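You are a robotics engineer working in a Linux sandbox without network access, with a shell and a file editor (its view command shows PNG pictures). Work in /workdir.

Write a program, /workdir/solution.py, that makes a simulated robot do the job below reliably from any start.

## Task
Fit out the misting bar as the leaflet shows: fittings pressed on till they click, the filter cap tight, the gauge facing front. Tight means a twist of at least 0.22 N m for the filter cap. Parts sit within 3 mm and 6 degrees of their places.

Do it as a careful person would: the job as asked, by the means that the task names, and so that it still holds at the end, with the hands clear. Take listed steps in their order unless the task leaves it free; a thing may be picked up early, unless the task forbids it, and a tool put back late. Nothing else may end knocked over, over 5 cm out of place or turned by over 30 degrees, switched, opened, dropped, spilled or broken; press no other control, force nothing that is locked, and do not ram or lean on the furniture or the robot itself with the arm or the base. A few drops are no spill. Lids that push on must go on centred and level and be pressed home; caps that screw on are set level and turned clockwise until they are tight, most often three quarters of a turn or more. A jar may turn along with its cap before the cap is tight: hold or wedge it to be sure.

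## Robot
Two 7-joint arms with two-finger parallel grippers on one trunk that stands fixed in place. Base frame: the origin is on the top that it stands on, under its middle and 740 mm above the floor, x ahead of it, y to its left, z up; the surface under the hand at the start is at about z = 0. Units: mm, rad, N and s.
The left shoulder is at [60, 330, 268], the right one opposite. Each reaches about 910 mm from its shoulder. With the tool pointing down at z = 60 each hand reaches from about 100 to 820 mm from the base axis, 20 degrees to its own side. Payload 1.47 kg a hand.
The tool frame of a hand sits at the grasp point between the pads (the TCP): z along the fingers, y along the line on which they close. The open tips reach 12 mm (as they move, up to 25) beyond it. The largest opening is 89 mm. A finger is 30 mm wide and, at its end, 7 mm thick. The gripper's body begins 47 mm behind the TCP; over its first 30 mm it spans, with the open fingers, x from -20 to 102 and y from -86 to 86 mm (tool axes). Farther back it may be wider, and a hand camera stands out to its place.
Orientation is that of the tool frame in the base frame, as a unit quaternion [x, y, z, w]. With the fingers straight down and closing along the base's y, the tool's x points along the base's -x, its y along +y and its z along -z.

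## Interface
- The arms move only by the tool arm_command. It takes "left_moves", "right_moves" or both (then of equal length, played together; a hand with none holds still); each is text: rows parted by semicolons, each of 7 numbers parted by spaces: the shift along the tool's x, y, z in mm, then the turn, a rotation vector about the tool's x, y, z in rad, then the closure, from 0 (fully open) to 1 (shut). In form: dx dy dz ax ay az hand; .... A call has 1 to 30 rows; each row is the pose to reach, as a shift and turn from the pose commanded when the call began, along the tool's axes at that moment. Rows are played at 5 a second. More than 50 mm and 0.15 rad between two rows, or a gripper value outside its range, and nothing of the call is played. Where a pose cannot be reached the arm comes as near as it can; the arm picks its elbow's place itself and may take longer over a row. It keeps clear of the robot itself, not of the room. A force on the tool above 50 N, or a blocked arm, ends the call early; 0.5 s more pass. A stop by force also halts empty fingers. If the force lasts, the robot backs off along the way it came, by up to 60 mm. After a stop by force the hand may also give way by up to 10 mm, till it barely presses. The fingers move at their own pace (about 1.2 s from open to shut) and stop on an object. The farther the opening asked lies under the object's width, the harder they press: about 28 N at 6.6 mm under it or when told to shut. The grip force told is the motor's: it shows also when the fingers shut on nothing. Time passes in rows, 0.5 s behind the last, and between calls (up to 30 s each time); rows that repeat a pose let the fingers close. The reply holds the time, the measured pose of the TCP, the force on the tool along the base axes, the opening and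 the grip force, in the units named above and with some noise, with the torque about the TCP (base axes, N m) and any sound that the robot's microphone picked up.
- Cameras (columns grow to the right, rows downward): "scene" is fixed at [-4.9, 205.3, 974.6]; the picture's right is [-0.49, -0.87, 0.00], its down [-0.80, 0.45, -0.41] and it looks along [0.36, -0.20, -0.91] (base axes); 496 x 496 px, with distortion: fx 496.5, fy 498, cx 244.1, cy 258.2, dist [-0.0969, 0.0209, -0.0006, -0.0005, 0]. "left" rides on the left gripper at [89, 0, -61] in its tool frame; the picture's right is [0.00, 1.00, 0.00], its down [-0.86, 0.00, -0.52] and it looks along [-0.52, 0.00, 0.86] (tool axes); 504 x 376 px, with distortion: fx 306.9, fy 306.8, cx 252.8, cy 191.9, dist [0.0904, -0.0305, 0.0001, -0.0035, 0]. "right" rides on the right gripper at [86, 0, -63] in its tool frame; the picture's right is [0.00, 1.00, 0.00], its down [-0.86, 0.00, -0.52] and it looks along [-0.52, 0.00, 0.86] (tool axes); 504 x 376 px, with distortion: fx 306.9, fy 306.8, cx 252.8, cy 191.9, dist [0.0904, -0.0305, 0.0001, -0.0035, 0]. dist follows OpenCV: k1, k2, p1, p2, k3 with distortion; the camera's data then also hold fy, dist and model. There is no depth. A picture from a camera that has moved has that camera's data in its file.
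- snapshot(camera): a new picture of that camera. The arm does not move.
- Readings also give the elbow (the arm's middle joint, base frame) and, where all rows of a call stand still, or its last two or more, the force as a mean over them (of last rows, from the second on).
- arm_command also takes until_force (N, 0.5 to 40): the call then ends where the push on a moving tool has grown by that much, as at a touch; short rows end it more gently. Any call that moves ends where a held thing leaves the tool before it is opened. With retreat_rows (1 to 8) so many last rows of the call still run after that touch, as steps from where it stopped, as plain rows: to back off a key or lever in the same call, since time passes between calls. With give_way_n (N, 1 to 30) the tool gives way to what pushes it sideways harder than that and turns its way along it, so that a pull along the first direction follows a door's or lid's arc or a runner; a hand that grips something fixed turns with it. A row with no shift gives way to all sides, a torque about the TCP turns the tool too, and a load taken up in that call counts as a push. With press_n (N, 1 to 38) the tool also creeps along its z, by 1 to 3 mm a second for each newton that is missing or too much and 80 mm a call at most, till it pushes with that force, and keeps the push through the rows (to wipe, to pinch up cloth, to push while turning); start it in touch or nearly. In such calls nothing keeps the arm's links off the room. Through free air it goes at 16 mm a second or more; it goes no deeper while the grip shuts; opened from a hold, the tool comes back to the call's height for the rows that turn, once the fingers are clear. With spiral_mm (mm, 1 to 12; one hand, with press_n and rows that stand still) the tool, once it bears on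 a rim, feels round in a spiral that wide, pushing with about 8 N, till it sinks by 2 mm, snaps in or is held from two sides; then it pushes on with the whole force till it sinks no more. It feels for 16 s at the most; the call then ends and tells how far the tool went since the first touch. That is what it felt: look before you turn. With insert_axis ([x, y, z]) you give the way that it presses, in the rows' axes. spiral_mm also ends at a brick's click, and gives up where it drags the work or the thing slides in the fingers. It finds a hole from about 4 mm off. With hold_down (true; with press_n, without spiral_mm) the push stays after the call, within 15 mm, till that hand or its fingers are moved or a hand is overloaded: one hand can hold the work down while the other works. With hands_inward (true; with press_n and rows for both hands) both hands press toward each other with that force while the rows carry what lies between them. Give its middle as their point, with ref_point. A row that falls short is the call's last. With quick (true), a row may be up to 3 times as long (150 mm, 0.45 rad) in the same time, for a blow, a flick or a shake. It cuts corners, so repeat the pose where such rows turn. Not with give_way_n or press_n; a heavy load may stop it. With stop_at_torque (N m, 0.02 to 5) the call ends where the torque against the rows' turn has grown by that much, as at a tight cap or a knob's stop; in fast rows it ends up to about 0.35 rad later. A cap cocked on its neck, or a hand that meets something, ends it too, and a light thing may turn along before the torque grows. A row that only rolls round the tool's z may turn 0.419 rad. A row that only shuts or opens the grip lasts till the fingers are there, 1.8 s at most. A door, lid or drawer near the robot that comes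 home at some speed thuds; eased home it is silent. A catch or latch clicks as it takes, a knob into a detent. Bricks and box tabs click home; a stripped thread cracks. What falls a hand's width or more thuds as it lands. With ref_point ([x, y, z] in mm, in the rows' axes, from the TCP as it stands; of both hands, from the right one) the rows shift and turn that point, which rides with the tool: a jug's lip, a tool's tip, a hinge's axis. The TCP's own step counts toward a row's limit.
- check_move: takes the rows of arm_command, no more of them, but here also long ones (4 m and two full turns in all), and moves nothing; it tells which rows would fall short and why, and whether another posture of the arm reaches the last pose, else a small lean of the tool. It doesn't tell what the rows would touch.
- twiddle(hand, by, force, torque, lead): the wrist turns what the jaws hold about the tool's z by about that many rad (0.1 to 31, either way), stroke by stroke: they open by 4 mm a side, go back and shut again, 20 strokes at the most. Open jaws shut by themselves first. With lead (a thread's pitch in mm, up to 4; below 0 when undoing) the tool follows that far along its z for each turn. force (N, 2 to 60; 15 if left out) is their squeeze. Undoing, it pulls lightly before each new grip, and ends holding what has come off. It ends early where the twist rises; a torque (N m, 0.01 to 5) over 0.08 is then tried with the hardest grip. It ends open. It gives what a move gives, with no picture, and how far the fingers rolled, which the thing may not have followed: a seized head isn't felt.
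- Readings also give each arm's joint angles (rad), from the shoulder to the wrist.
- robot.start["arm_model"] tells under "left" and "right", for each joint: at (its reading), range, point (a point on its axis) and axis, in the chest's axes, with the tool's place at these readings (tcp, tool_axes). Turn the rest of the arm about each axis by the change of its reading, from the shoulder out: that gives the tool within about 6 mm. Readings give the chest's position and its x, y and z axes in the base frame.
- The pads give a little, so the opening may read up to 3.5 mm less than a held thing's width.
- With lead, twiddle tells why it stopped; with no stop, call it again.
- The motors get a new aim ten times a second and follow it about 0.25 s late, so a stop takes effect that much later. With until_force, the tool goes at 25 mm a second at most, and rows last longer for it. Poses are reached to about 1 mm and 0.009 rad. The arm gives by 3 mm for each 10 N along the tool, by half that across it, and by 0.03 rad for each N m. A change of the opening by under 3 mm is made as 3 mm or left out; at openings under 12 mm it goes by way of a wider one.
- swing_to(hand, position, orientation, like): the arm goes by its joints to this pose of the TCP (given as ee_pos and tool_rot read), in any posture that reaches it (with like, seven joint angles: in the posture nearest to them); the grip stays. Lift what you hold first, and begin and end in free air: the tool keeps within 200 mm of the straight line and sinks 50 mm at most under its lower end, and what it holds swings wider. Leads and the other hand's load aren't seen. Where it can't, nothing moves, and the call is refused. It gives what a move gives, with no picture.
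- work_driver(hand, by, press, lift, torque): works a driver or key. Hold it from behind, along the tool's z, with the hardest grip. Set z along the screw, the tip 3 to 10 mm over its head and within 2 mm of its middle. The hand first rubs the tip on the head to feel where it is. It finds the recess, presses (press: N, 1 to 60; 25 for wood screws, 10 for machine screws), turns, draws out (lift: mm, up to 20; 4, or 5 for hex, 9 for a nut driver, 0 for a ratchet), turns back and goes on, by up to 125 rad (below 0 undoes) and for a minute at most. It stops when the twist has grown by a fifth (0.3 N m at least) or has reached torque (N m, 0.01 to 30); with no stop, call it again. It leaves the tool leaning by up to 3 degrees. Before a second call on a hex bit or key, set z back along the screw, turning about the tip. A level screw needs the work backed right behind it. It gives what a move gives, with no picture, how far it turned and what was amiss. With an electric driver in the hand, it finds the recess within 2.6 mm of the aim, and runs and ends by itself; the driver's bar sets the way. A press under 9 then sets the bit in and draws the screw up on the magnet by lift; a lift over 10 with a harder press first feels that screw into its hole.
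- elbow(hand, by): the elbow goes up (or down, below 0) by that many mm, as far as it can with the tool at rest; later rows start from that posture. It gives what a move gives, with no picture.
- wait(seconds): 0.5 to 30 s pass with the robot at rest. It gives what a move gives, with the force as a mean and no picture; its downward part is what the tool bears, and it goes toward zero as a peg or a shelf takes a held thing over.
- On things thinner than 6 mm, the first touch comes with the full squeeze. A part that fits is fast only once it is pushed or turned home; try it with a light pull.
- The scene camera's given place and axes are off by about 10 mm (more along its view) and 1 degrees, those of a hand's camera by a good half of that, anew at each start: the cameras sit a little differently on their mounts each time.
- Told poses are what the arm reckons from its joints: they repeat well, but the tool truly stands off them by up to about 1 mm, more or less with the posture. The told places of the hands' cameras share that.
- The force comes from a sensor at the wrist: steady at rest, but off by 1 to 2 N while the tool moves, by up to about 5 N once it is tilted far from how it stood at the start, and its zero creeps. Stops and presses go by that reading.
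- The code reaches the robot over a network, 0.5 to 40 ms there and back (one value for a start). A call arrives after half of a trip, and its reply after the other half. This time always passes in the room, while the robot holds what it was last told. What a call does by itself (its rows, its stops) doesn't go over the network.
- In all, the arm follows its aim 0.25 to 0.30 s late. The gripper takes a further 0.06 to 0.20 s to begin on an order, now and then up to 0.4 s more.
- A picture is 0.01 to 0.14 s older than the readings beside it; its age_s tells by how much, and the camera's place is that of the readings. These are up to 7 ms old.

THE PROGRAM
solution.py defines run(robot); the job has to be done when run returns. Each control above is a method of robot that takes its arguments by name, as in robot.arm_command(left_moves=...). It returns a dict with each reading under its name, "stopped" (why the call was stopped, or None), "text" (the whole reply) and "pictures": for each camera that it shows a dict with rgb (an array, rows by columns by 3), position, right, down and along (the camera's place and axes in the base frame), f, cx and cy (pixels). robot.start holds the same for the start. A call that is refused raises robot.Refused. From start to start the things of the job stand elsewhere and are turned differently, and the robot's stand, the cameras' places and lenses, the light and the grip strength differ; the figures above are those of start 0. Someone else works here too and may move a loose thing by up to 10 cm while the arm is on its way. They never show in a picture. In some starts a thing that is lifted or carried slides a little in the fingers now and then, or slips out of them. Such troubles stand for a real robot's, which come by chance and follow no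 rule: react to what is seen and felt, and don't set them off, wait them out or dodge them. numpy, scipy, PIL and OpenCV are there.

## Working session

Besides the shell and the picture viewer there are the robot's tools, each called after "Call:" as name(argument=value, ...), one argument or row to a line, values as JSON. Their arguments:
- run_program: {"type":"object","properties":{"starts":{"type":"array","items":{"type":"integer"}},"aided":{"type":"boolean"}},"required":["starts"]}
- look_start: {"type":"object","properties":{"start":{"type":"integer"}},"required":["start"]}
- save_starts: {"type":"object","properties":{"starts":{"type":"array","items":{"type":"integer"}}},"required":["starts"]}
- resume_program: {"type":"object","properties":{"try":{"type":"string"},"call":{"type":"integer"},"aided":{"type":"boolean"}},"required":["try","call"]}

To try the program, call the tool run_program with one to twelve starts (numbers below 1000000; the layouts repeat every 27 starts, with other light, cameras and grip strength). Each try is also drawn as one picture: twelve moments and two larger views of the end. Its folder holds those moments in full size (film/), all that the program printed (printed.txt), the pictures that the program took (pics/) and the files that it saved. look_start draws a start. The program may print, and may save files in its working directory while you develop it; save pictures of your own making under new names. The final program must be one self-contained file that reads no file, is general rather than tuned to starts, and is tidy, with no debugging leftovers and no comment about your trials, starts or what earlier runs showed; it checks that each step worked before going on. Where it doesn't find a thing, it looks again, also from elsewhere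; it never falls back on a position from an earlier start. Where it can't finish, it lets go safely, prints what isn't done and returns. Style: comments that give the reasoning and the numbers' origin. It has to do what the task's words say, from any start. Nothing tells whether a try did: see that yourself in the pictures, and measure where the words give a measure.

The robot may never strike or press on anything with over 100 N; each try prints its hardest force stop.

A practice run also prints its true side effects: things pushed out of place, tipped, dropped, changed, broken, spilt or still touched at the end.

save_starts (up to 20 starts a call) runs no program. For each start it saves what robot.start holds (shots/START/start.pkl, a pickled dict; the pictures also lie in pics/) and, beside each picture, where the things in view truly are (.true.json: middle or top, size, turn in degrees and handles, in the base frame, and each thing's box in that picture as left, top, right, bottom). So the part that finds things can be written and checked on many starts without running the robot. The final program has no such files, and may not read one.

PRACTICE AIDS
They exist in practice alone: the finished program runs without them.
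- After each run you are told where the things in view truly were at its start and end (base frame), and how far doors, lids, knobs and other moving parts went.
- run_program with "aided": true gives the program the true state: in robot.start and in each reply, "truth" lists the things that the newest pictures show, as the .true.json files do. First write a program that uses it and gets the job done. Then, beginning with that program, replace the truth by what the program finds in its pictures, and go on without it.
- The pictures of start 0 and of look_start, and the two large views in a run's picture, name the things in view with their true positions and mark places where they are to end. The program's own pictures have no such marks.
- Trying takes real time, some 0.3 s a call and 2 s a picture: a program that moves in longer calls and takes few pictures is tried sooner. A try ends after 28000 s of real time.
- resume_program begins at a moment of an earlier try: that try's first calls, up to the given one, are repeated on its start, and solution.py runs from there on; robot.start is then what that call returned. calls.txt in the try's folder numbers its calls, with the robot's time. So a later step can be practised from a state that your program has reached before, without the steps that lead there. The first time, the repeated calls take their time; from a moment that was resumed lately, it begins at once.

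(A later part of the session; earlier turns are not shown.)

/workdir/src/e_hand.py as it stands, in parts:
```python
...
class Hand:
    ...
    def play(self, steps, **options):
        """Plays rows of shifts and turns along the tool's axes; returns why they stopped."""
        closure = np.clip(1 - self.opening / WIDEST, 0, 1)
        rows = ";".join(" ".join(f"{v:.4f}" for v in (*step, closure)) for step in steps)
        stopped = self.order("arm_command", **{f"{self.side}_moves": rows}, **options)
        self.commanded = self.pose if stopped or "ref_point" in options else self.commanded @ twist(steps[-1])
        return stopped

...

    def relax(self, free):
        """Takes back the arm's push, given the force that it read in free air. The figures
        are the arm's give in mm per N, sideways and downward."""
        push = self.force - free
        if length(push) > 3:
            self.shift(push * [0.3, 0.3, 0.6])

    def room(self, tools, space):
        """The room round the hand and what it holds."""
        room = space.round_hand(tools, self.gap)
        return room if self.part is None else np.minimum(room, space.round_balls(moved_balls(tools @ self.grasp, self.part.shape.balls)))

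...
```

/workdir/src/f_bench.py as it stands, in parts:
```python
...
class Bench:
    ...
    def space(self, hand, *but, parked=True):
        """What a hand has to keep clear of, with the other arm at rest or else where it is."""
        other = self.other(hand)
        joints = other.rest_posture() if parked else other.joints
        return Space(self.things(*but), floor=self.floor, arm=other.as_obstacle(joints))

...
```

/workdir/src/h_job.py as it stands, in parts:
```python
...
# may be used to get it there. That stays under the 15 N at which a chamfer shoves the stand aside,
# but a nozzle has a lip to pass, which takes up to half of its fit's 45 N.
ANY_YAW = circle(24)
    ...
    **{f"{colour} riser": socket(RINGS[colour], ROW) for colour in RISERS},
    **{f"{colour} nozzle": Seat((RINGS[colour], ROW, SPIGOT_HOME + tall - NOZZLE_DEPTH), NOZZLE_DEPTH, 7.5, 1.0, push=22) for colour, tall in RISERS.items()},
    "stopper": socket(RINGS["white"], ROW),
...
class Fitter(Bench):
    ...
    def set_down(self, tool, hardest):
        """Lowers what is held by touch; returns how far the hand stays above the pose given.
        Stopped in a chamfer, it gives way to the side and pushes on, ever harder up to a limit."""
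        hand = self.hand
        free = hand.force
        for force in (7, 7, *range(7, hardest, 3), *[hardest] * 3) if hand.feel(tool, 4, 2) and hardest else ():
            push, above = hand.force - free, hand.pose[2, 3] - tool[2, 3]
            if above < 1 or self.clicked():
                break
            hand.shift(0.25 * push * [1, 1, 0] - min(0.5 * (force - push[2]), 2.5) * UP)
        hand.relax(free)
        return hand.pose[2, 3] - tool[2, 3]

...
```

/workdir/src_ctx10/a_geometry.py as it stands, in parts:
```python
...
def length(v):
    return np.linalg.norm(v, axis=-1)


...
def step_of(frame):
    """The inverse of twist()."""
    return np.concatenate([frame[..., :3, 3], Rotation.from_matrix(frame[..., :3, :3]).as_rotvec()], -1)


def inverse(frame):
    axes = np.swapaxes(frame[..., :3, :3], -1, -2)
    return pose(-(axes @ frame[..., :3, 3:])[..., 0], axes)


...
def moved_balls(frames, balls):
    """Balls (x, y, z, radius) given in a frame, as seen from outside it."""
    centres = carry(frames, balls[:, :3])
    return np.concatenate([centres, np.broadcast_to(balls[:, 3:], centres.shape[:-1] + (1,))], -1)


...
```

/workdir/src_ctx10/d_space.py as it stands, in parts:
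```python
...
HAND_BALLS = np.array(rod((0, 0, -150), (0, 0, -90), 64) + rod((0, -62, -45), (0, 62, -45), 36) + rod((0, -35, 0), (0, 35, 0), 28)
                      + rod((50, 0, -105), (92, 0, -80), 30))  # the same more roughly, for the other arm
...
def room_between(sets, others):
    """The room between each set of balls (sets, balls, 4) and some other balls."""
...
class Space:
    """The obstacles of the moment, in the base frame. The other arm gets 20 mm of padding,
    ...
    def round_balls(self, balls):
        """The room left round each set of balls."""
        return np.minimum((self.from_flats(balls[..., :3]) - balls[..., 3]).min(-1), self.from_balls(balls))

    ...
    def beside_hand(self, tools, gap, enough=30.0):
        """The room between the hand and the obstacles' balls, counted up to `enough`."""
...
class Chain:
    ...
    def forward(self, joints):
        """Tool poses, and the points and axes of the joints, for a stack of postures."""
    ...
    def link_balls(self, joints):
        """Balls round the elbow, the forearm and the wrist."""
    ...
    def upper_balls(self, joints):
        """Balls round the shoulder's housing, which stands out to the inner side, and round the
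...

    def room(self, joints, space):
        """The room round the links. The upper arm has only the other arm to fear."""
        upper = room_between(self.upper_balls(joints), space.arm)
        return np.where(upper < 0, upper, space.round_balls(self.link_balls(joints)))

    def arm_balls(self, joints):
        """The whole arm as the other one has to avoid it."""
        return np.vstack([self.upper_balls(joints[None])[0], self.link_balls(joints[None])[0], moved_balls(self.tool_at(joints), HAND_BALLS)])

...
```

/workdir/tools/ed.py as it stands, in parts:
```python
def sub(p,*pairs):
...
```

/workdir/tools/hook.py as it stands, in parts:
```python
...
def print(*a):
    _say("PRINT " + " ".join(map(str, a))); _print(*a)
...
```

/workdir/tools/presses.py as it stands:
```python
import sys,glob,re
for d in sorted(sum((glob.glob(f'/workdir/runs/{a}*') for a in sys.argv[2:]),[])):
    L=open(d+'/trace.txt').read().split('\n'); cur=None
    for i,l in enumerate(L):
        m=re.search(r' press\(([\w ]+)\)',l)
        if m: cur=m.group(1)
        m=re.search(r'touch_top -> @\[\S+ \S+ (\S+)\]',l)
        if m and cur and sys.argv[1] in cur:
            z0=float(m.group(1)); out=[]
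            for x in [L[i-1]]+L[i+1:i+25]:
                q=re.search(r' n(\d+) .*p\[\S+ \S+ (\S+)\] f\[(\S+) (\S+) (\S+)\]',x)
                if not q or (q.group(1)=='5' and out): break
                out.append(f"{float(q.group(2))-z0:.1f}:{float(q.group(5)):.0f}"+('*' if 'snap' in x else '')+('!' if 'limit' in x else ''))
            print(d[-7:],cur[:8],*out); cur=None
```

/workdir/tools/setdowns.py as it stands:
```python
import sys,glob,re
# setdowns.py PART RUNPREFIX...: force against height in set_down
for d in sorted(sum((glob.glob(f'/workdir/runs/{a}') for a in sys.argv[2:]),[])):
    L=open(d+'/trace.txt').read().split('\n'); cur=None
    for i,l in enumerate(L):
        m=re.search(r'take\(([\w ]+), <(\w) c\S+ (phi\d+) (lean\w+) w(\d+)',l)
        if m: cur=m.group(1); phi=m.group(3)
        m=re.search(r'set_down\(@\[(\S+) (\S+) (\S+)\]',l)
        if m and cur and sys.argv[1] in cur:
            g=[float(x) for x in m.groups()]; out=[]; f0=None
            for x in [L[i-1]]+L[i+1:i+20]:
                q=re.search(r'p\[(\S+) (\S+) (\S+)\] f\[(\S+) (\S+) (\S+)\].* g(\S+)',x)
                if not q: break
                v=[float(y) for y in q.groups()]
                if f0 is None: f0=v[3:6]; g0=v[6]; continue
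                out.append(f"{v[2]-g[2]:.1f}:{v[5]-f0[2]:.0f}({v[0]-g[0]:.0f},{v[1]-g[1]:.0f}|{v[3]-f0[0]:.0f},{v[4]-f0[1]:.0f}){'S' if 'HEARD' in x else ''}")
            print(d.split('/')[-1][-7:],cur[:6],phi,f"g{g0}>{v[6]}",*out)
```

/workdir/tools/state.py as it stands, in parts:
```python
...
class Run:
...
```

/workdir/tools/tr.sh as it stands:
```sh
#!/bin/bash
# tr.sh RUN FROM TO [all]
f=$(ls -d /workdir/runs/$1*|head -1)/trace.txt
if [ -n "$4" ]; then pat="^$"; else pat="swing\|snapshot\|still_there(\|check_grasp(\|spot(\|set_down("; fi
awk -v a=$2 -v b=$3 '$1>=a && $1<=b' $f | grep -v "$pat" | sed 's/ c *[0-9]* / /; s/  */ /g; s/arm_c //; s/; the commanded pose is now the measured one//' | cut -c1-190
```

```bash
cd /workdir; sed -i 's/\.\* g(\\S+)/ tz\\S+ g(\\S+)/' tools/setdowns.py; python3 tools/setdowns.py nozzle 033_start26 033_start21 033_start10 033_start15 033_start11| sed 's/-0\([,|)]\)/0\1/g'
```

```text
start10 green  phi60 g18.3>18.3 4.9:1(0,1|0,0) 4.3:6(0,0|-2,3) 4.2:7(0,0|-2,2) 4.2:6(0,1|0,0) 2.6:9(0,1|-1,0) 2.2:13(0,1|-1,-1) 1.9:15(0,1|-1,1) 0.6:18(0,1|-2,0) 5.4:0(-1,1|4,-1)
start10 yellow phi60 g18.3>18.3 6.9:-1(-1,0|-2,2) 6.2:3(0,0|-2,1) 4.9:5(0,0|-3,1) 4.1:6(-1,0|-1,0) 3.4:9(-1,0|-2,0) 2.3:13(-1,1|-2,-1) 1.9:14(-1,0|-2,1) -0.4:14(-1,0|0,0) 0.2:-7(-2,1|5,-1)
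start10 red no phi60 g18.3>18.3 4.7:-1(-1,0|0,0) 4.5:4(-1,0|-2,2) 3.9:5(0,0|-2,2) 3.7:6(-1,0|-1,1) 2.8:10(0,0|-2,0) 2.4:11(-1,0|-2,1) 1.2:15(0,0|-3,1) -1.9:12(0,0|0,-1)S -1.2:-5(-1,1|6,-4)
start11 green  phi37 g18.4>18.4 5.8:1(0,0|0,1) 4.3:6(0,0|0,2) 4.3:6(0,0|0,2) 3.9:8(0,0|1,1) 3.5:10(0,0|0,0) 2.2:11(0,0|1,2) 1.5:15(0,0|-1,2) 0.8:20(0,0|0,2) 6.1:-0(0,1|-1,-3)
start11 yellow phi60 g18.0>18.0 6.5:1(0,1|0,0) 6.4:4(0,1|-1,-1) 5.6:6(0,1|-2,-2) 5.6:6(0,1|-1,-1) 5.1:8(0,0|-1,-1) 3.6:10(0,0|-1,-1) 3.2:13(0,1|-1,-3) 2.8:16(0,0|-2,-3) 2.3:18(0,0|-2,-3) 2.1:19(0,0|-1,-1) 1.7:20(0,0|0,-1) 0.9:2(-1,-2|3,4)
start11 red no phi105 g18.0>18.0
start11 red no phi37 g18.4>18.4 6.1:1(1,0|0,1) 5.7:5(1,0|-1,2) 5.2:7(1,0|-1,2) 5.2:5(1,0|0,0) 4.3:11(1,0|-1,2) 3.4:10(1,0|0,0) 2.6:17(1,0|-1,2) 2.4:18(1,0|0,2) 1.6:20(1,0|-1,1) 1.1:21(1,0|-2,1) 0.8:22(1,0|-1,0) 3.0:-7(-1,3|4,-2)
start15 green  phi45 g18.9>18.9 5.1:1(0,0|0,-1) 4.9:3(0,0|1,-1) 4.2:6(0,0|0,-3) 4.1:7(0,0|0,-1) 3.8:8(0,0|0,-1) 2.8:11(0,0|0,-2) 1.5:13(0,0|0,-1) 1.1:17(0,0|-1,-3) 0.4:20(0,0|-2,-3) 1.1:-0(0,-1|3,6)
start15 yellow phi45 g18.9>18.9 5.9:-0(0,0|-1,2) 4.5:3(0,0|0,2) 3.7:6(0,0|0,3) 3.7:6(0,0|1,1) 2.1:8(0,1|0,2) 1.3:13(0,0|-1,3) 1.1:14(0,0|0,2) 0.3:17(0,1|1,2) 1.5:-5(0,3|0,-4)
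start15 red no phi37 g18.9>18.9 7.5:1(0,0|-2,1) 6.5:4(0,1|-1,1) 5.3:7(-1,0|-1,2) 5.3:7(-1,0|-1,2) 4.8:9(0,0|0,1) 3.7:11(-1,1|0,2) 2.8:15(-1,0|1,2) 2.4:18(-1,0|0,2) 1.6:22(-1,0|-1,3) 1.5:23(-1,0|0,2) 1.5:20(-1,0|2,-1) 7.0:0(-1,1|-1,-4)
start15 red no phi37 g18.9>18.5 6.6:0(-1,0|0,0) 5.6:3(-1,0|-3,2) 4.7:6(-1,0|-1,2) 4.7:6(-1,0|-1,2) 4.0:9(-1,0|0,1) 2.8:10(-1,0|-1,2) 2.3:15(-1,0|0,1) 1.3:20(-1,0|0,3) 1.4:20(-1,0|0,1) 1.1:22(-1,0|-1,1) 1.1:22(-1,0|-1,1) 7.0:0(-2,2|2,-3)
start15 red no phi37 g18.5>18.5 5.7:1(0,0|-2,3) 4.9:4(0,0|0,2) 4.6:5(0,0|2,1) 4.1:7(0,0|1,3) 3.8:9(0,1|1,2) 2.3:10(0,0|1,3) 1.8:14(0,1|0,2) 1.0:18(0,1|0,4) 2.9:-4(0,3|-3,-5)
start21 green  phi60 g18.4>18.4 6.1:0(0,0|0,-1) 4.9:3(0,0|-2,0) 4.2:7(0,0|-2,-1) 4.1:7(0,0|-2,-1) 3.2:9(0,0|-2,0) 2.2:11(-1,0|-1,0) 1.5:15(0,0|-1,0) 1.0:18(0,0|-1,0) 5.6:-0(-1,0|2,2)
start21 yellow phi30 g18.4>18.4 5.9:1(1,1|0,0) 5.8:4(1,1|1,1) 5.0:8(1,1|0,-1) 4.9:7(1,1|0,0) 4.5:9(1,1|-1,0) 3.8:12(2,1|-1,0) 2.4:15(1,1|-2,-1) 2.0:17(1,1|-1,0) 1.6:22(2,1|-2,-1) 1.6:22(2,1|-2,-1) 1.5:22(2,1|-2,-1) 5.0:-4(-1,0|4,5)
start21 red no phi45 g18.9>18.9 3.8:-2(0,0|0,0) 3.8:5(0,0|-1,-1) 3.0:7(0,0|-2,-2) 3.0:6(0,0|-2,0) 2.1:8(0,0|0,0) 1.3:12(0,0|-1,0) 0.7:16(0,0|-2,0) 2.1:-6(-2,-1|3,0)
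start26 green  phi37 g18.8>18.8 5.5:1(0,0|0,2) 4.5:6(1,1|0,0) 4.4:6(1,1|0,0) 3.9:8(0,1|1,0) 3.7:8(1,1|0,0) 2.3:11(1,1|-1,-1) 1.8:16(1,1|0,-1) 1.3:18(1,1|0,-2) 0.3:22(1,1|-1,-1) 6.1:1(0,-1|0,0)
start26 yellow phi37 g18.8>18.8 5.3:0(1,-1|2,-1) 4.1:5(1,-1|2,-2) 3.6:7(2,-1|1,-2) 3.6:6(2,-1|0,-2) 3.2:9(2,0|0,-1) 1.7:11(2,0|0,-1) 1.2:16(2,0|0,-2) 0.9:18(2,0|0,-1) 2.0:-5(1,-1|2,4)
start26 red no phi60 g18.4>18.4 6.7:1(0,0|0,-1) 6.2:4(0,0|-1,-1) 5.5:7(0,0|-1,-2) 5.4:7(0,0|0,0) 5.1:8(0,0|0,0) 4.5:12(0,0|-1,-1) 3.1:13(0,0|0,0) 2.0:18(1,0|-1,-1) 1.3:21(1,0|-1,-2) 1.3:22(1,0|0,0) 1.3:22(1,0|0,0) 5.9:2(0,0|3,6)
```

```bash
cd /workdir; python3 tools/presses.py nozzle 033_start10 033_start21 033_start26 033_start11 033_start9 033_start14| cut -c1-200; python3 tools/presses.py riser 033_start10 | cut -c1-200;  python3 tools/presses.py stopper 033_start10 | cut -c1-200
```

```text
start10 green no 7.0:-0 6.2:3 5.0:8 3.5:11 2.9:16 2.4:20 1.5:25 -1.7:26*
start10 yellow n 0.0:0 -0.2:5 -0.2:12 -1.3:14*
start10 red nozz -1.2:0
start11 green no 6.3:0 5.9:5 4.4:9 3.1:14 2.0:19 1.2:24 -2.2:22*
start11 yellow n 2.9:1 2.9:6 3.0:11 2.9:14 2.8:20 2.3:23 -1.9:21*
start11 red nozz 4.9:0 4.7:4 4.4:10 3.6:16 3.2:19 2.9:24 1.9:31 -1.2:0*!
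start14 green no 5.0:1 4.9:5 4.4:11 3.7:16 3.2:20 2.8:24 2.6:30 2.2:34 -1.1:2*!
start14 yellow n -0.9:1
start14 red nozz 5.1:0 4.9:5 4.3:10 3.7:15 2.9:20 2.0:24 -1.6:24*
start21 green no 7.9:1 6.8:6 5.8:9 4.0:13 3.7:16 3.1:21 2.1:26 -1.2:24*
start21 red nozz 4.1:1 4.0:6 3.1:13 2.2:18 -1.7:17*
start26 yellow n 4.5:0 4.5:5 4.2:11 3.7:15 3.1:20 2.4:24 -1.5:24*
start26 red nozz 7.8:1 7.2:5 6.3:8 5.3:12 3.9:16 3.3:21 3.0:25 2.3:28 -1.2:1*!
_start9 green no 0.9:0 0.4:6 -0.1:12 -1.6:15*
_start9 yellow n 4.9:0 4.8:5 4.5:11 4.0:16 3.5:20 2.9:26 2.4:29 -1.2:1*!
_start9 red nozz 4.9:0 4.7:5 4.7:10 4.1:16 3.3:20 2.9:24 2.5:29 -1.7:30*
start10 green ri -0.2:0 -0.3:5 -0.6:12 -0.5:17 -1.7:23*
start10 yellow r -0.5:0 -0.6:5 -0.8:11 -1.0:16 -1.8:22*
start10 red rise 0.1:1 -0.1:6 -0.2:11 -0.3:16 -0.2:21 -0.3:26 -1.1:30*
start10 stopper -1.0:0 -2.2:8*
```

```bash
cd /workdir; grep -n "relax" src/*; python3 - <<'E'
exec(open('tools/ed.py').read())
sub('e_hand.py',(('    def relax(self, free):','    def room(self'),'''    def relax(self):
        """Takes back the arm's push: the pose that it has given way to becomes the one asked for."""
        self.play([step_of(inverse(self.commanded) @ self.pose)])

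'''))
sub('h_job.py',('''        hand.relax(free)
''','''        if length(hand.force - free) > 3:
            hand.relax()
'''),('NOZZLE_DEPTH, 7.5, 1.0, push=22)','NOZZLE_DEPTH, 6.0, 1.0, push=22)'),
('''# but a nozzle has a lip to pass, which takes up to half of its fit's 45 N.''','''# but a nozzle is tight from its mouth on, and takes up to half of its fit's 45 N before it holds.'''))
E
tools/tr.sh 033_start22 255 266 | grep -v still_there | cut -c1-170; echo; tools/tr.sh 033_start22 418 426 | grep -v still_there| cut -c1-170; echo; tools/tr.sh 033_start9 450 462 | grep -v still_there| cut -c1-170
```

```text
src/e_hand.py:134:    def relax(self, free):
src/h_job.py:145:        hand.relax(free)
 255 t 498.9 . r n5 p[183.8 240.5 152.7] f[-0.2 -0.2 1.0] tz-0.09 g0.0
 256 t 500.9 . r n3 p[183.2 239.7 233.8] f[-0.1 -0.1 0.9] tz-0.08 g0.0
 256 t 500.9 fit_out -> True
 256 t 500.9 fit_out(green nozzle)
 256 t 500.9 mount(green nozzle)
 256 t 500.9 lay_out(green nozzle, inf)
 256 t 500.9 lay_out -> (<l c5.0 phi90 lean38u w32 o45 h1.9 q[-1.3 -0.7 1.0 2.9 0.2 1.3 2.4]>,.)
 256 t 500.9 take(green nozzle, <l c5.0 phi90 lean38u w32 o45 h1.9 q[-1.3 -0.7 1.0 2.9 0.2 1.3 2.4]>)
 262 t 525.8 . l n1 p[147.3 445.4 206.7] f[0.6 13.0 -7.1] tz0.39 g43.2
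 264 t 526.9 . l n6 {'until_force': 6.0} p[148.1 444.4 206.3] f[1.3 3.2 -1.1] tz0.19 g45.2 STOP stopped in row 1 (left hand): the arm was blocked
 264 t 526.9 take XX Setback: something is in the left hand's way
 264 t 526.9 mount XX Setback: something is in the left hand's way
 264 t 526.9 PRINT green nozzle: something is in the left hand's way
 264 t 526.9 recover(green nozzle, .)
 264 t 526.9 free_hand()
 265 t 528.0 . l n1 p[147.5 443.7 216.0] f[-0.2 0.0 -1.0] tz-0.02 g45.6
 266 t 528.8 . l n1 p[147.1 442.9 235.3] f[-0.4 0.1 -0.8] tz-0.01 g45.6
 266 t 528.8 catch_up(())
 266 t 528.8 find(green nozzle)

 418 t 807.3 . r n1 p[258.2 213.9 151.2] f[-1.1 -3.4 13.1] tz-0.11 g18.0
 419 t 808.1 . r n1 p[258.3 214.0 150.7] f[-1.8 -4.9 16.0] tz-0.10 g18.0
 420 t 808.9 . r n1 p[258.2 213.8 149.9] f[-1.8 -4.0 18.1] tz-0.10 g18.0
 421 t 809.7 . r n1 p[258.2 213.8 149.5] f[-1.8 -4.5 19.8] tz-0.06 g18.0
 422 t 810.5 . r n1 p[258.2 213.5 149.3] f[-1.3 -4.0 21.1] tz-0.09 g18.0
 423 t 811.3 . r n1 p[257.8 213.1 150.0] f[2.6 6.2 2.8] tz-0.22 g18.0
 423 t 811.3 set_down -> 2.04
 423 t 811.3 let_go(30.80)
 424 t 812.9 . r n1 p[257.9 213.5 149.8] f[-0.6 -1.2 0.7] tz-0.14 g30.8
 425 t 814.1 . r n3 p[256.0 209.1 167.3] f[-0.6 -1.3 0.9] tz-0.15 g31.2
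 425 t 814.1 let_go XX Setback: the right hand did not get there: out of reach
 425 t 814.1 insert XX Setback: the right hand did not get there: out of reach
 425 t 814.1 mount XX Setback: the right hand did not get there: out of reach
 425 t 814.1 PRINT yellow nozzle: the right hand did not get there: out of reach
 425 t 814.1 recover(yellow nozzle, .)
 425 t 814.1 free_hand()
 426 t 814.9 . r n1 p[255.9 209.2 177.1] f[-0.8 -1.2 0.9] tz-0.17 g31.2

 450 t 856.6 . r n5 {'until_force': 6.0} p[293.2 -164.1 145.0] f[0.2 -0.3 0.6] tz-0.01 g21.6
 451 t 856.6 bring_over -> (@[288.2 -161.2 53.0],37.00,.)
 451 t 856.6 sight_load(.)
 455 t 864.3 locate_load: views 2 score 0.40 foot[0.4 0.4 -2.7] tilt 2.0 each[0.35 0.36] doubt 0.12
 458 t 871.7 locate_load: views 3 score 0.40 foot[1.7 0.2 -4.2] tilt 2.7 each[0.25 0.40 0.35] doubt 0.11
 460 t 878.2 sight_load -> True err[0.2 0.1 0.8] tilt 2.8/1
 461 t 879.4 . r n3 p[293.1 -163.7 257.1] f[-0.1 -0.2 0.3] tz-0.01 g21.6
 461 t 879.4 bring_over(., 94.00, stand)
 461 t 879.4 bring_over XX Setback: the screen can't be brought to its place as it is held
 461 t 879.4 insert XX Setback: the screen can't be brought to its place as it is held
 461 t 879.4 mount XX Setback: the screen can't be brought to its place as it is held
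 461 t 879.4 PRINT screen: the screen can't be brought to its place as it is held
 461 t 879.4 recover(screen, .)
 461 t 879.4 free_hand()
 462 t 880.2 . r n1 p[293.4 -163.9 266.8] f[0.0 -0.3 0.6] tz-0.01 g21.6
 462 t 880.2 lay_down(.)
 462 t 880.2 bring_over(., 15.07)
```

```bash
cd /workdir; tools/tr.sh 033_start22 257 263 all| grep -v still_there | cut -c1-170; tools/tr.sh 033_start22 400 404 all| grep "swing r" | cut -c1-170; grep "take(yellow n" runs/033_start22/trace.txt | cut -c1-150; cat > tools/selfroom.py <<'E'
exec(open('/workdir/tools/state.py').read())
for run in sorted(glob.glob('/workdir/data/states/*')):
    R=Run(run); out=[]
    for h in R.b.hands:
        L=[(i,r) for i,(n,k,r) in enumerate(R.log) if n in('swing_to','arm_command') and not isinstance(r,str) and (k.get('hand')==h.side or h.side+'_moves' in k)]
        J=np.array([r[h.side+'_joint angles'] for i,r in L]); T=h.chain.forward(J)[0]; U=h.chain.upper_balls(J)
        room=np.array([Space([],u,-np.inf).beside_hand(t[None],r[h.side+'_finger_gap'],60)[0] for t,u,(i,r) in zip(T,U,L)])
        k=room.argmin()
        if room[k]<25: out.append(f"{h.side[0]} call {L[k][0]+1} room {room[k]:.0f} f{length(np.array(L[k][1][h.side+'_contact_force'])):.0f} q{J[k].round(1)}")
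    if out: print(run[-11:],*out)
E
python3 tools/selfroom.py
```

```text
 257 t 514.0 . swing r n1 p[531.1 -126.9 245.8] f[0.1 -0.1 0.6] tz-0.04 g0.0 q[0.2 0.1 0.1 1.9 0.4 1.2 -1.4]
 258 t 516.0 . swing r n1 p[421.0 -568.4 265.8] f[0.1 -0.2 0.5] tz-0.02 g0.0 q[-0.8 0.1 0.0 1.9 0.3 1.5 -1.4]
 259 t 518.0 . swing r n1 p[42.7 -678.7 297.3] f[0.1 -0.7 0.1] tz0.04 g0.0 q[-1.2 -0.0 -0.5 1.9 0.1 1.8 -1.4]
 260 t 521.1 . swing r n1 p[-186.1 -444.4 343.2] f[-0.1 -0.8 -0.6] tz0.15 g0.0 q[-2.6 -0.1 -0.1 1.8 -0.0 2.1 -1.4]
 261 t 524.2 . swing l n1 p[147.5 442.6 208.4] f[-0.2 0.1 -0.9] tz0.01 g0.0 q[-1.6 -1.3 1.0 2.7 0.3 1.7 1.8]
 262 t 525.8 . l n1 p[147.3 445.4 206.7] f[0.6 13.0 -7.1] tz0.39 g43.2
 263 t 525.8 . snapshot #59 left
 353 t 678.3 c  107     take(yellow nozzle, <l c4.8 phi90 lean23u w32 o38 h1.9 q[-1.3 -0.7 1.0 2.8 1.2 1.1 -2.3]>)
 383 t 743.2 c  109     take(yellow nozzle, <r c4.5 phi60 lean32d w18 o31 h2.7 q[0.9 0.3 0.0 2.0 0.7 0.9 1.3]>)
/031_start0 r call 526 room 12 f1 q[-0.6 -1.3  0.5  2.8  1.1  1.9  1.8]
031_start13 r call 558 room 19 f1 q[-1.2 -0.8  0.5  2.7  0.8  1.9  1.5]
/031_start3 l call 301 room 9 f2 q[-0.8 -0.4 -0.   2.6 -2.6 -1.3  1.1]
/032_start1 r call 535 room 20 f2 q[-0.9 -1.   0.5  2.8  1.   1.9  1.3]
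/032_start2 r call 107 room -5 f1 q[-1.1 -0.9  0.5  2.8  0.9  1.9  1.2]
/032_start6 l call 794 room 19 f2 q[ 0.4 -0.7  0.   2.7 -2.4 -0.9 -1. ]
033_start19 l call 24 room 20 f0 q[-0.4 -1.2  0.5  2.7  0.5  1.6  2.4]
033_start21 r call 935 room 1 f1 q[-0.5 -0.7 -0.   2.8  0.7  1.8  0.8]
033_start22 l call 266 room -13 f1 q[-1.5 -1.2  0.9  2.7  0.2  1.7  2. ]
/033_start8 l call 705 room 20 f1 q[-0.5 -1.1  0.5  2.8  1.   1.6  2. ]
```

```bash
cd /workdir; python3 - <<'E'
exec(open('/workdir/tools/state.py').read())
res=[]
for run in sorted(glob.glob('/workdir/data/states/*')):
    R=Run(run)
    for h in R.b.hands:
        L=[(i,r) for i,(n,k,r) in enumerate(R.log) if n in('swing_to','arm_command') and not isinstance(r,str) and (k.get('hand')==h.side or h.side+'_moves' in k)]
        J=np.array([r[h.side+'_joint angles'] for i,r in L]); T=h.chain.forward(J)[0]; U=h.chain.upper_balls(J); H=moved_balls(T,HAND_BALLS)
        room=(length(H[:,:,None,:3]-U[:,None,:,:3])-H[:,:,None,3]-U[:,None,:,3]).min((1,2))
        k=room.argmin(); res.append((room[k].round(),run[-11:],L[k][0]+1,int((room<10).sum())))
        if 'start22' in run and h.side=='left': print([(L[k][0]+1,room[k].round()) for k in range(len(L)) if 260<=L[k][0]<266])
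print(*sorted(res)[:10],sep='\n')
E
```

```text
[(261, np.float64(-30.0)), (262, np.float64(-28.0)), (264, np.float64(-26.0)), (265, np.float64(-26.0)), (266, np.float64(-29.0))]
(np.float64(-34.0), '033_start22', 319, 6)
(np.float64(-19.0), '/031_start3', 301, 4)
(np.float64(-11.0), '033_start21', 935, 3)
(np.float64(-7.0), '/032_start2', 107, 1)
(np.float64(8.0), '/031_start0', 526, 2)
(np.float64(11.0), '031_start13', 558, 0)
(np.float64(16.0), '/032_start1', 535, 0)
(np.float64(16.0), '/033_start8', 705, 0)
(np.float64(16.0), '033_start26', 688, 0)
(np.float64(20.0), '033_start26', 674, 0)
```

```bash
cd /workdir; python3 - <<'E'
exec(open('tools/ed.py').read())
sub('d_space.py',(('    def room(self, joints, space):','    def arm_balls'),'''    def room(self, joints, space):
        """The room round the links. The upper arm has only the other arm and its own hand to fear."""
        upper, hand = self.upper_balls(joints), moved_balls(self.forward(joints)[0], HAND_BALLS)[:, :, None]
        folded = length(hand[..., :3] - upper[:, None, :, :3]) - hand[..., 3] - upper[:, None, :, 3]
        upper = np.minimum(room_between(upper, space.arm), folded.min((1, 2), initial=np.inf))
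        return np.where(upper < 0, upper, space.round_balls(self.link_balls(joints)))

'''))
E
tools/build.sh dev; tools/tr.sh 033_start18 605 622 all| grep -v "still_there" | cut -c1-170 | tail -22
```

```text
2543 solution.py
 608 t1157.5 !! swing_to refused: it found no way there; nothing moved
 609 t1161.0 . swing l n1 p[354.3 434.8 421.5] f[0.1 0.5 0.4] tz-0.01 g0.0 q[-0.3 -0.5 -0.0 2.0 0.0 1.7 -2.3]
 610 t1161.0 !! swing_to refused: it found no way there; nothing moved
 611 t1161.0 !! swing_to refused: it found no way there; nothing moved
 612 t1162.2 . swing l n1 p[346.0 342.5 349.1] f[0.0 0.8 -0.1] tz-0.01 g0.0 q[-0.5 -0.6 0.2 2.2 0.3 1.7 -2.3]
 613 t1162.2 !! swing_to refused: it found no way there; nothing moved
 614 t1163.3 . swing l n1 p[354.3 434.7 421.6] f[0.0 0.3 0.7] tz-0.01 g0.0 q[-0.3 -0.5 -0.0 2.0 -0.0 1.7 -2.3]
 615 t1163.3 !! swing_to refused: it found no way there; nothing moved
 616 t1164.1 . swing l n1 p[353.8 435.9 421.5] f[0.1 0.2 0.5] tz-0.01 g0.0 q[-0.3 -0.5 -0.0 2.0 -0.0 1.7 -2.3]
 617 t1164.1 !! swing_to refused: it found no way there; nothing moved
 618 t1164.9 . swing l n1 p[354.7 433.5 421.4] f[0.2 0.6 0.3] tz-0.01 g0.0 q[-0.3 -0.5 -0.0 2.0 -0.0 1.7 -2.3]
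 619 t1164.9 !! swing_to refused: it found no way there; nothing moved
 619 t1164.9 take XX Setback: no free way for the left hand
 619 t1164.9 mount XX Setback: no free way for the left hand
 619 t1164.9 PRINT coupling: no free way for the left hand
 619 t1164.9 recover(coupling, .)
 619 t1164.9 free_hand()
 620 t1165.7 . l n1 p[354.3 433.5 431.5] f[0.0 0.4 0.6] tz-0.01 g0.0
 620 t1165.7 catch_up(())
 620 t1165.7 find(coupling)
 621 t1167.3 . swing l n1 p[371.0 290.8 165.2] f[0.2 0.3 0.4] tz0.02 g0.0 q[0.1 -0.2 0.0 2.4 0.0 1.2 -2.5]
 622 t1167.3 . snapshot #115 left
```

```bash
cd /workdir; python3 - <<'E'
exec(open('/workdir/tools/state.py').read())
R=Run('033_start18')
for i in (607,609,610,612):
    n,k,r=R.log[i]; print(i,np.round(k['position']),np.round(k['like'],2),r if isinstance(r,str) else '')
print(R.b.hands[0].chain.low,R.b.hands[0].chain.high)
import collections
for run in sorted(glob.glob('/workdir/data/states/033*')):
    R=Run(run); c=collections.Counter(r[:60] for n,k,r in R.log if isinstance(r,str))
    print(run[-8:],dict(c), [np.round(k['like'],1).tolist() for n,k,r in R.log if isinstance(r,str) and 'like' in k][:2])
E
grep "take(coupling" runs/033_start18/trace.txt | cut -c1-150
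```

```text
607 [332. 290. 162.] [-1.69 -1.38  1.    2.89  1.43  2.19 -2.29] it found no way there; nothing moved
609 [332. 290. 162.] [-1.69 -1.38  1.    2.89  1.43  2.19 -2.29] it found no way there; nothing moved
610 [332. 290. 113.] [-1.41 -0.87  1.    2.95  1.42  1.6  -2.32] it found no way there; nothing moved
612 [332. 290. 113.] [-1.41 -0.87  1.    2.95  1.42  1.6  -2.32] it found no way there; nothing moved
[-3.05 -2.02 -3.05 -0.05 -3.05 -1.66 -3.05] [3.05 2.06 3.05 3.16 3.05 3.11 3.05]
_start10 {'it found no way there; nothing moved': 1} [[2.2, -0.9, 0.1, 1.6, -0.3, 2.2, -0.7]]
_start11 {'it found no way there; nothing moved': 1} [[-2.8, -0.8, -0.5, 1.3, 0.0, 2.1, 0.7]]
_start14 {'it found no way there; nothing moved': 2} [[2.7, -1.3, 0.5, 2.2, -0.4, 1.5, -2.0], [0.9, -0.3, 0.0, 2.4, -0.3, 1.2, 1.8]]
_start15 {'it found no way there; nothing moved': 2} [[1.5, -0.7, -0.4, 1.7, 0.3, 1.6, -1.1], [2.6, -0.8, 0.1, 1.8, 0.0, 1.5, -1.7]]
_start17 {'it found no way there; nothing moved': 1} [[2.6, -0.9, -0.0, 1.8, -0.0, 1.6, -2.3]]
_start18 {'it found no way there; nothing moved': 10} [[-1.7, -1.4, 1.0, 2.9, 1.4, 2.2, -2.3], [-1.7, -1.4, 1.0, 2.9, 1.4, 2.2, -2.3]]
_start19 {} []
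_start21 {'it found no way there; nothing moved': 3} [[2.1, -1.0, -0.1, 2.0, -0.3, 1.8, -1.7], [0.9, 0.9, 0.0, 0.8, 0.6, 2.0, 1.0]]
_start22 {'it found no way there; nothing moved': 7} [[1.3, 0.8, 0.0, 1.0, 0.3, 1.0, -0.3], [1.3, 0.8, 0.0, 1.0, 0.3, 1.0, -0.3]]
_start26 {} []
3_start8 {'it found no way there; nothing moved': 3} [[1.5, -0.9, 0.1, 1.7, -0.2, 1.4, -0.7], [1.7, -0.8, -0.0, 1.6, -0.1, 1.6, -0.5]]
3_start9 {'it found no way there; nothing moved': 1} [[2.2, -1.5, -0.0, 2.1, -0.3, 1.8, -1.4]]
 597 t1139.7 c  124     take(coupling, <l c5.0 phi45 lean45u w26 o39 h1.8 q[-1.4 -0.9 1.0 3.0 1.4 1.6 -2.3]>)
 626 t1171.0 c  128     take(coupling, <l c5.0 phi60 lean31d w26 o39 h1.4 q[-1.2 -1.0 1.0 2.9 1.3 1.5 1.1]>)
```

```bash
cd /workdir; cat tools/par.sh; (tools/par.sh tools/plan5.py > view/plan5.txt 2>&1 &)
```

```text
#!/bin/bash
export OMP_NUM_THREADS=1 OPENBLAS_NUM_THREADS=1
f=$1; shift
python3 $f 0 "$@" > /tmp/o0 2>&1 & python3 $f 1 "$@" > /tmp/o1 2>&1; wait; cat /tmp/o0 /tmp/o1
```

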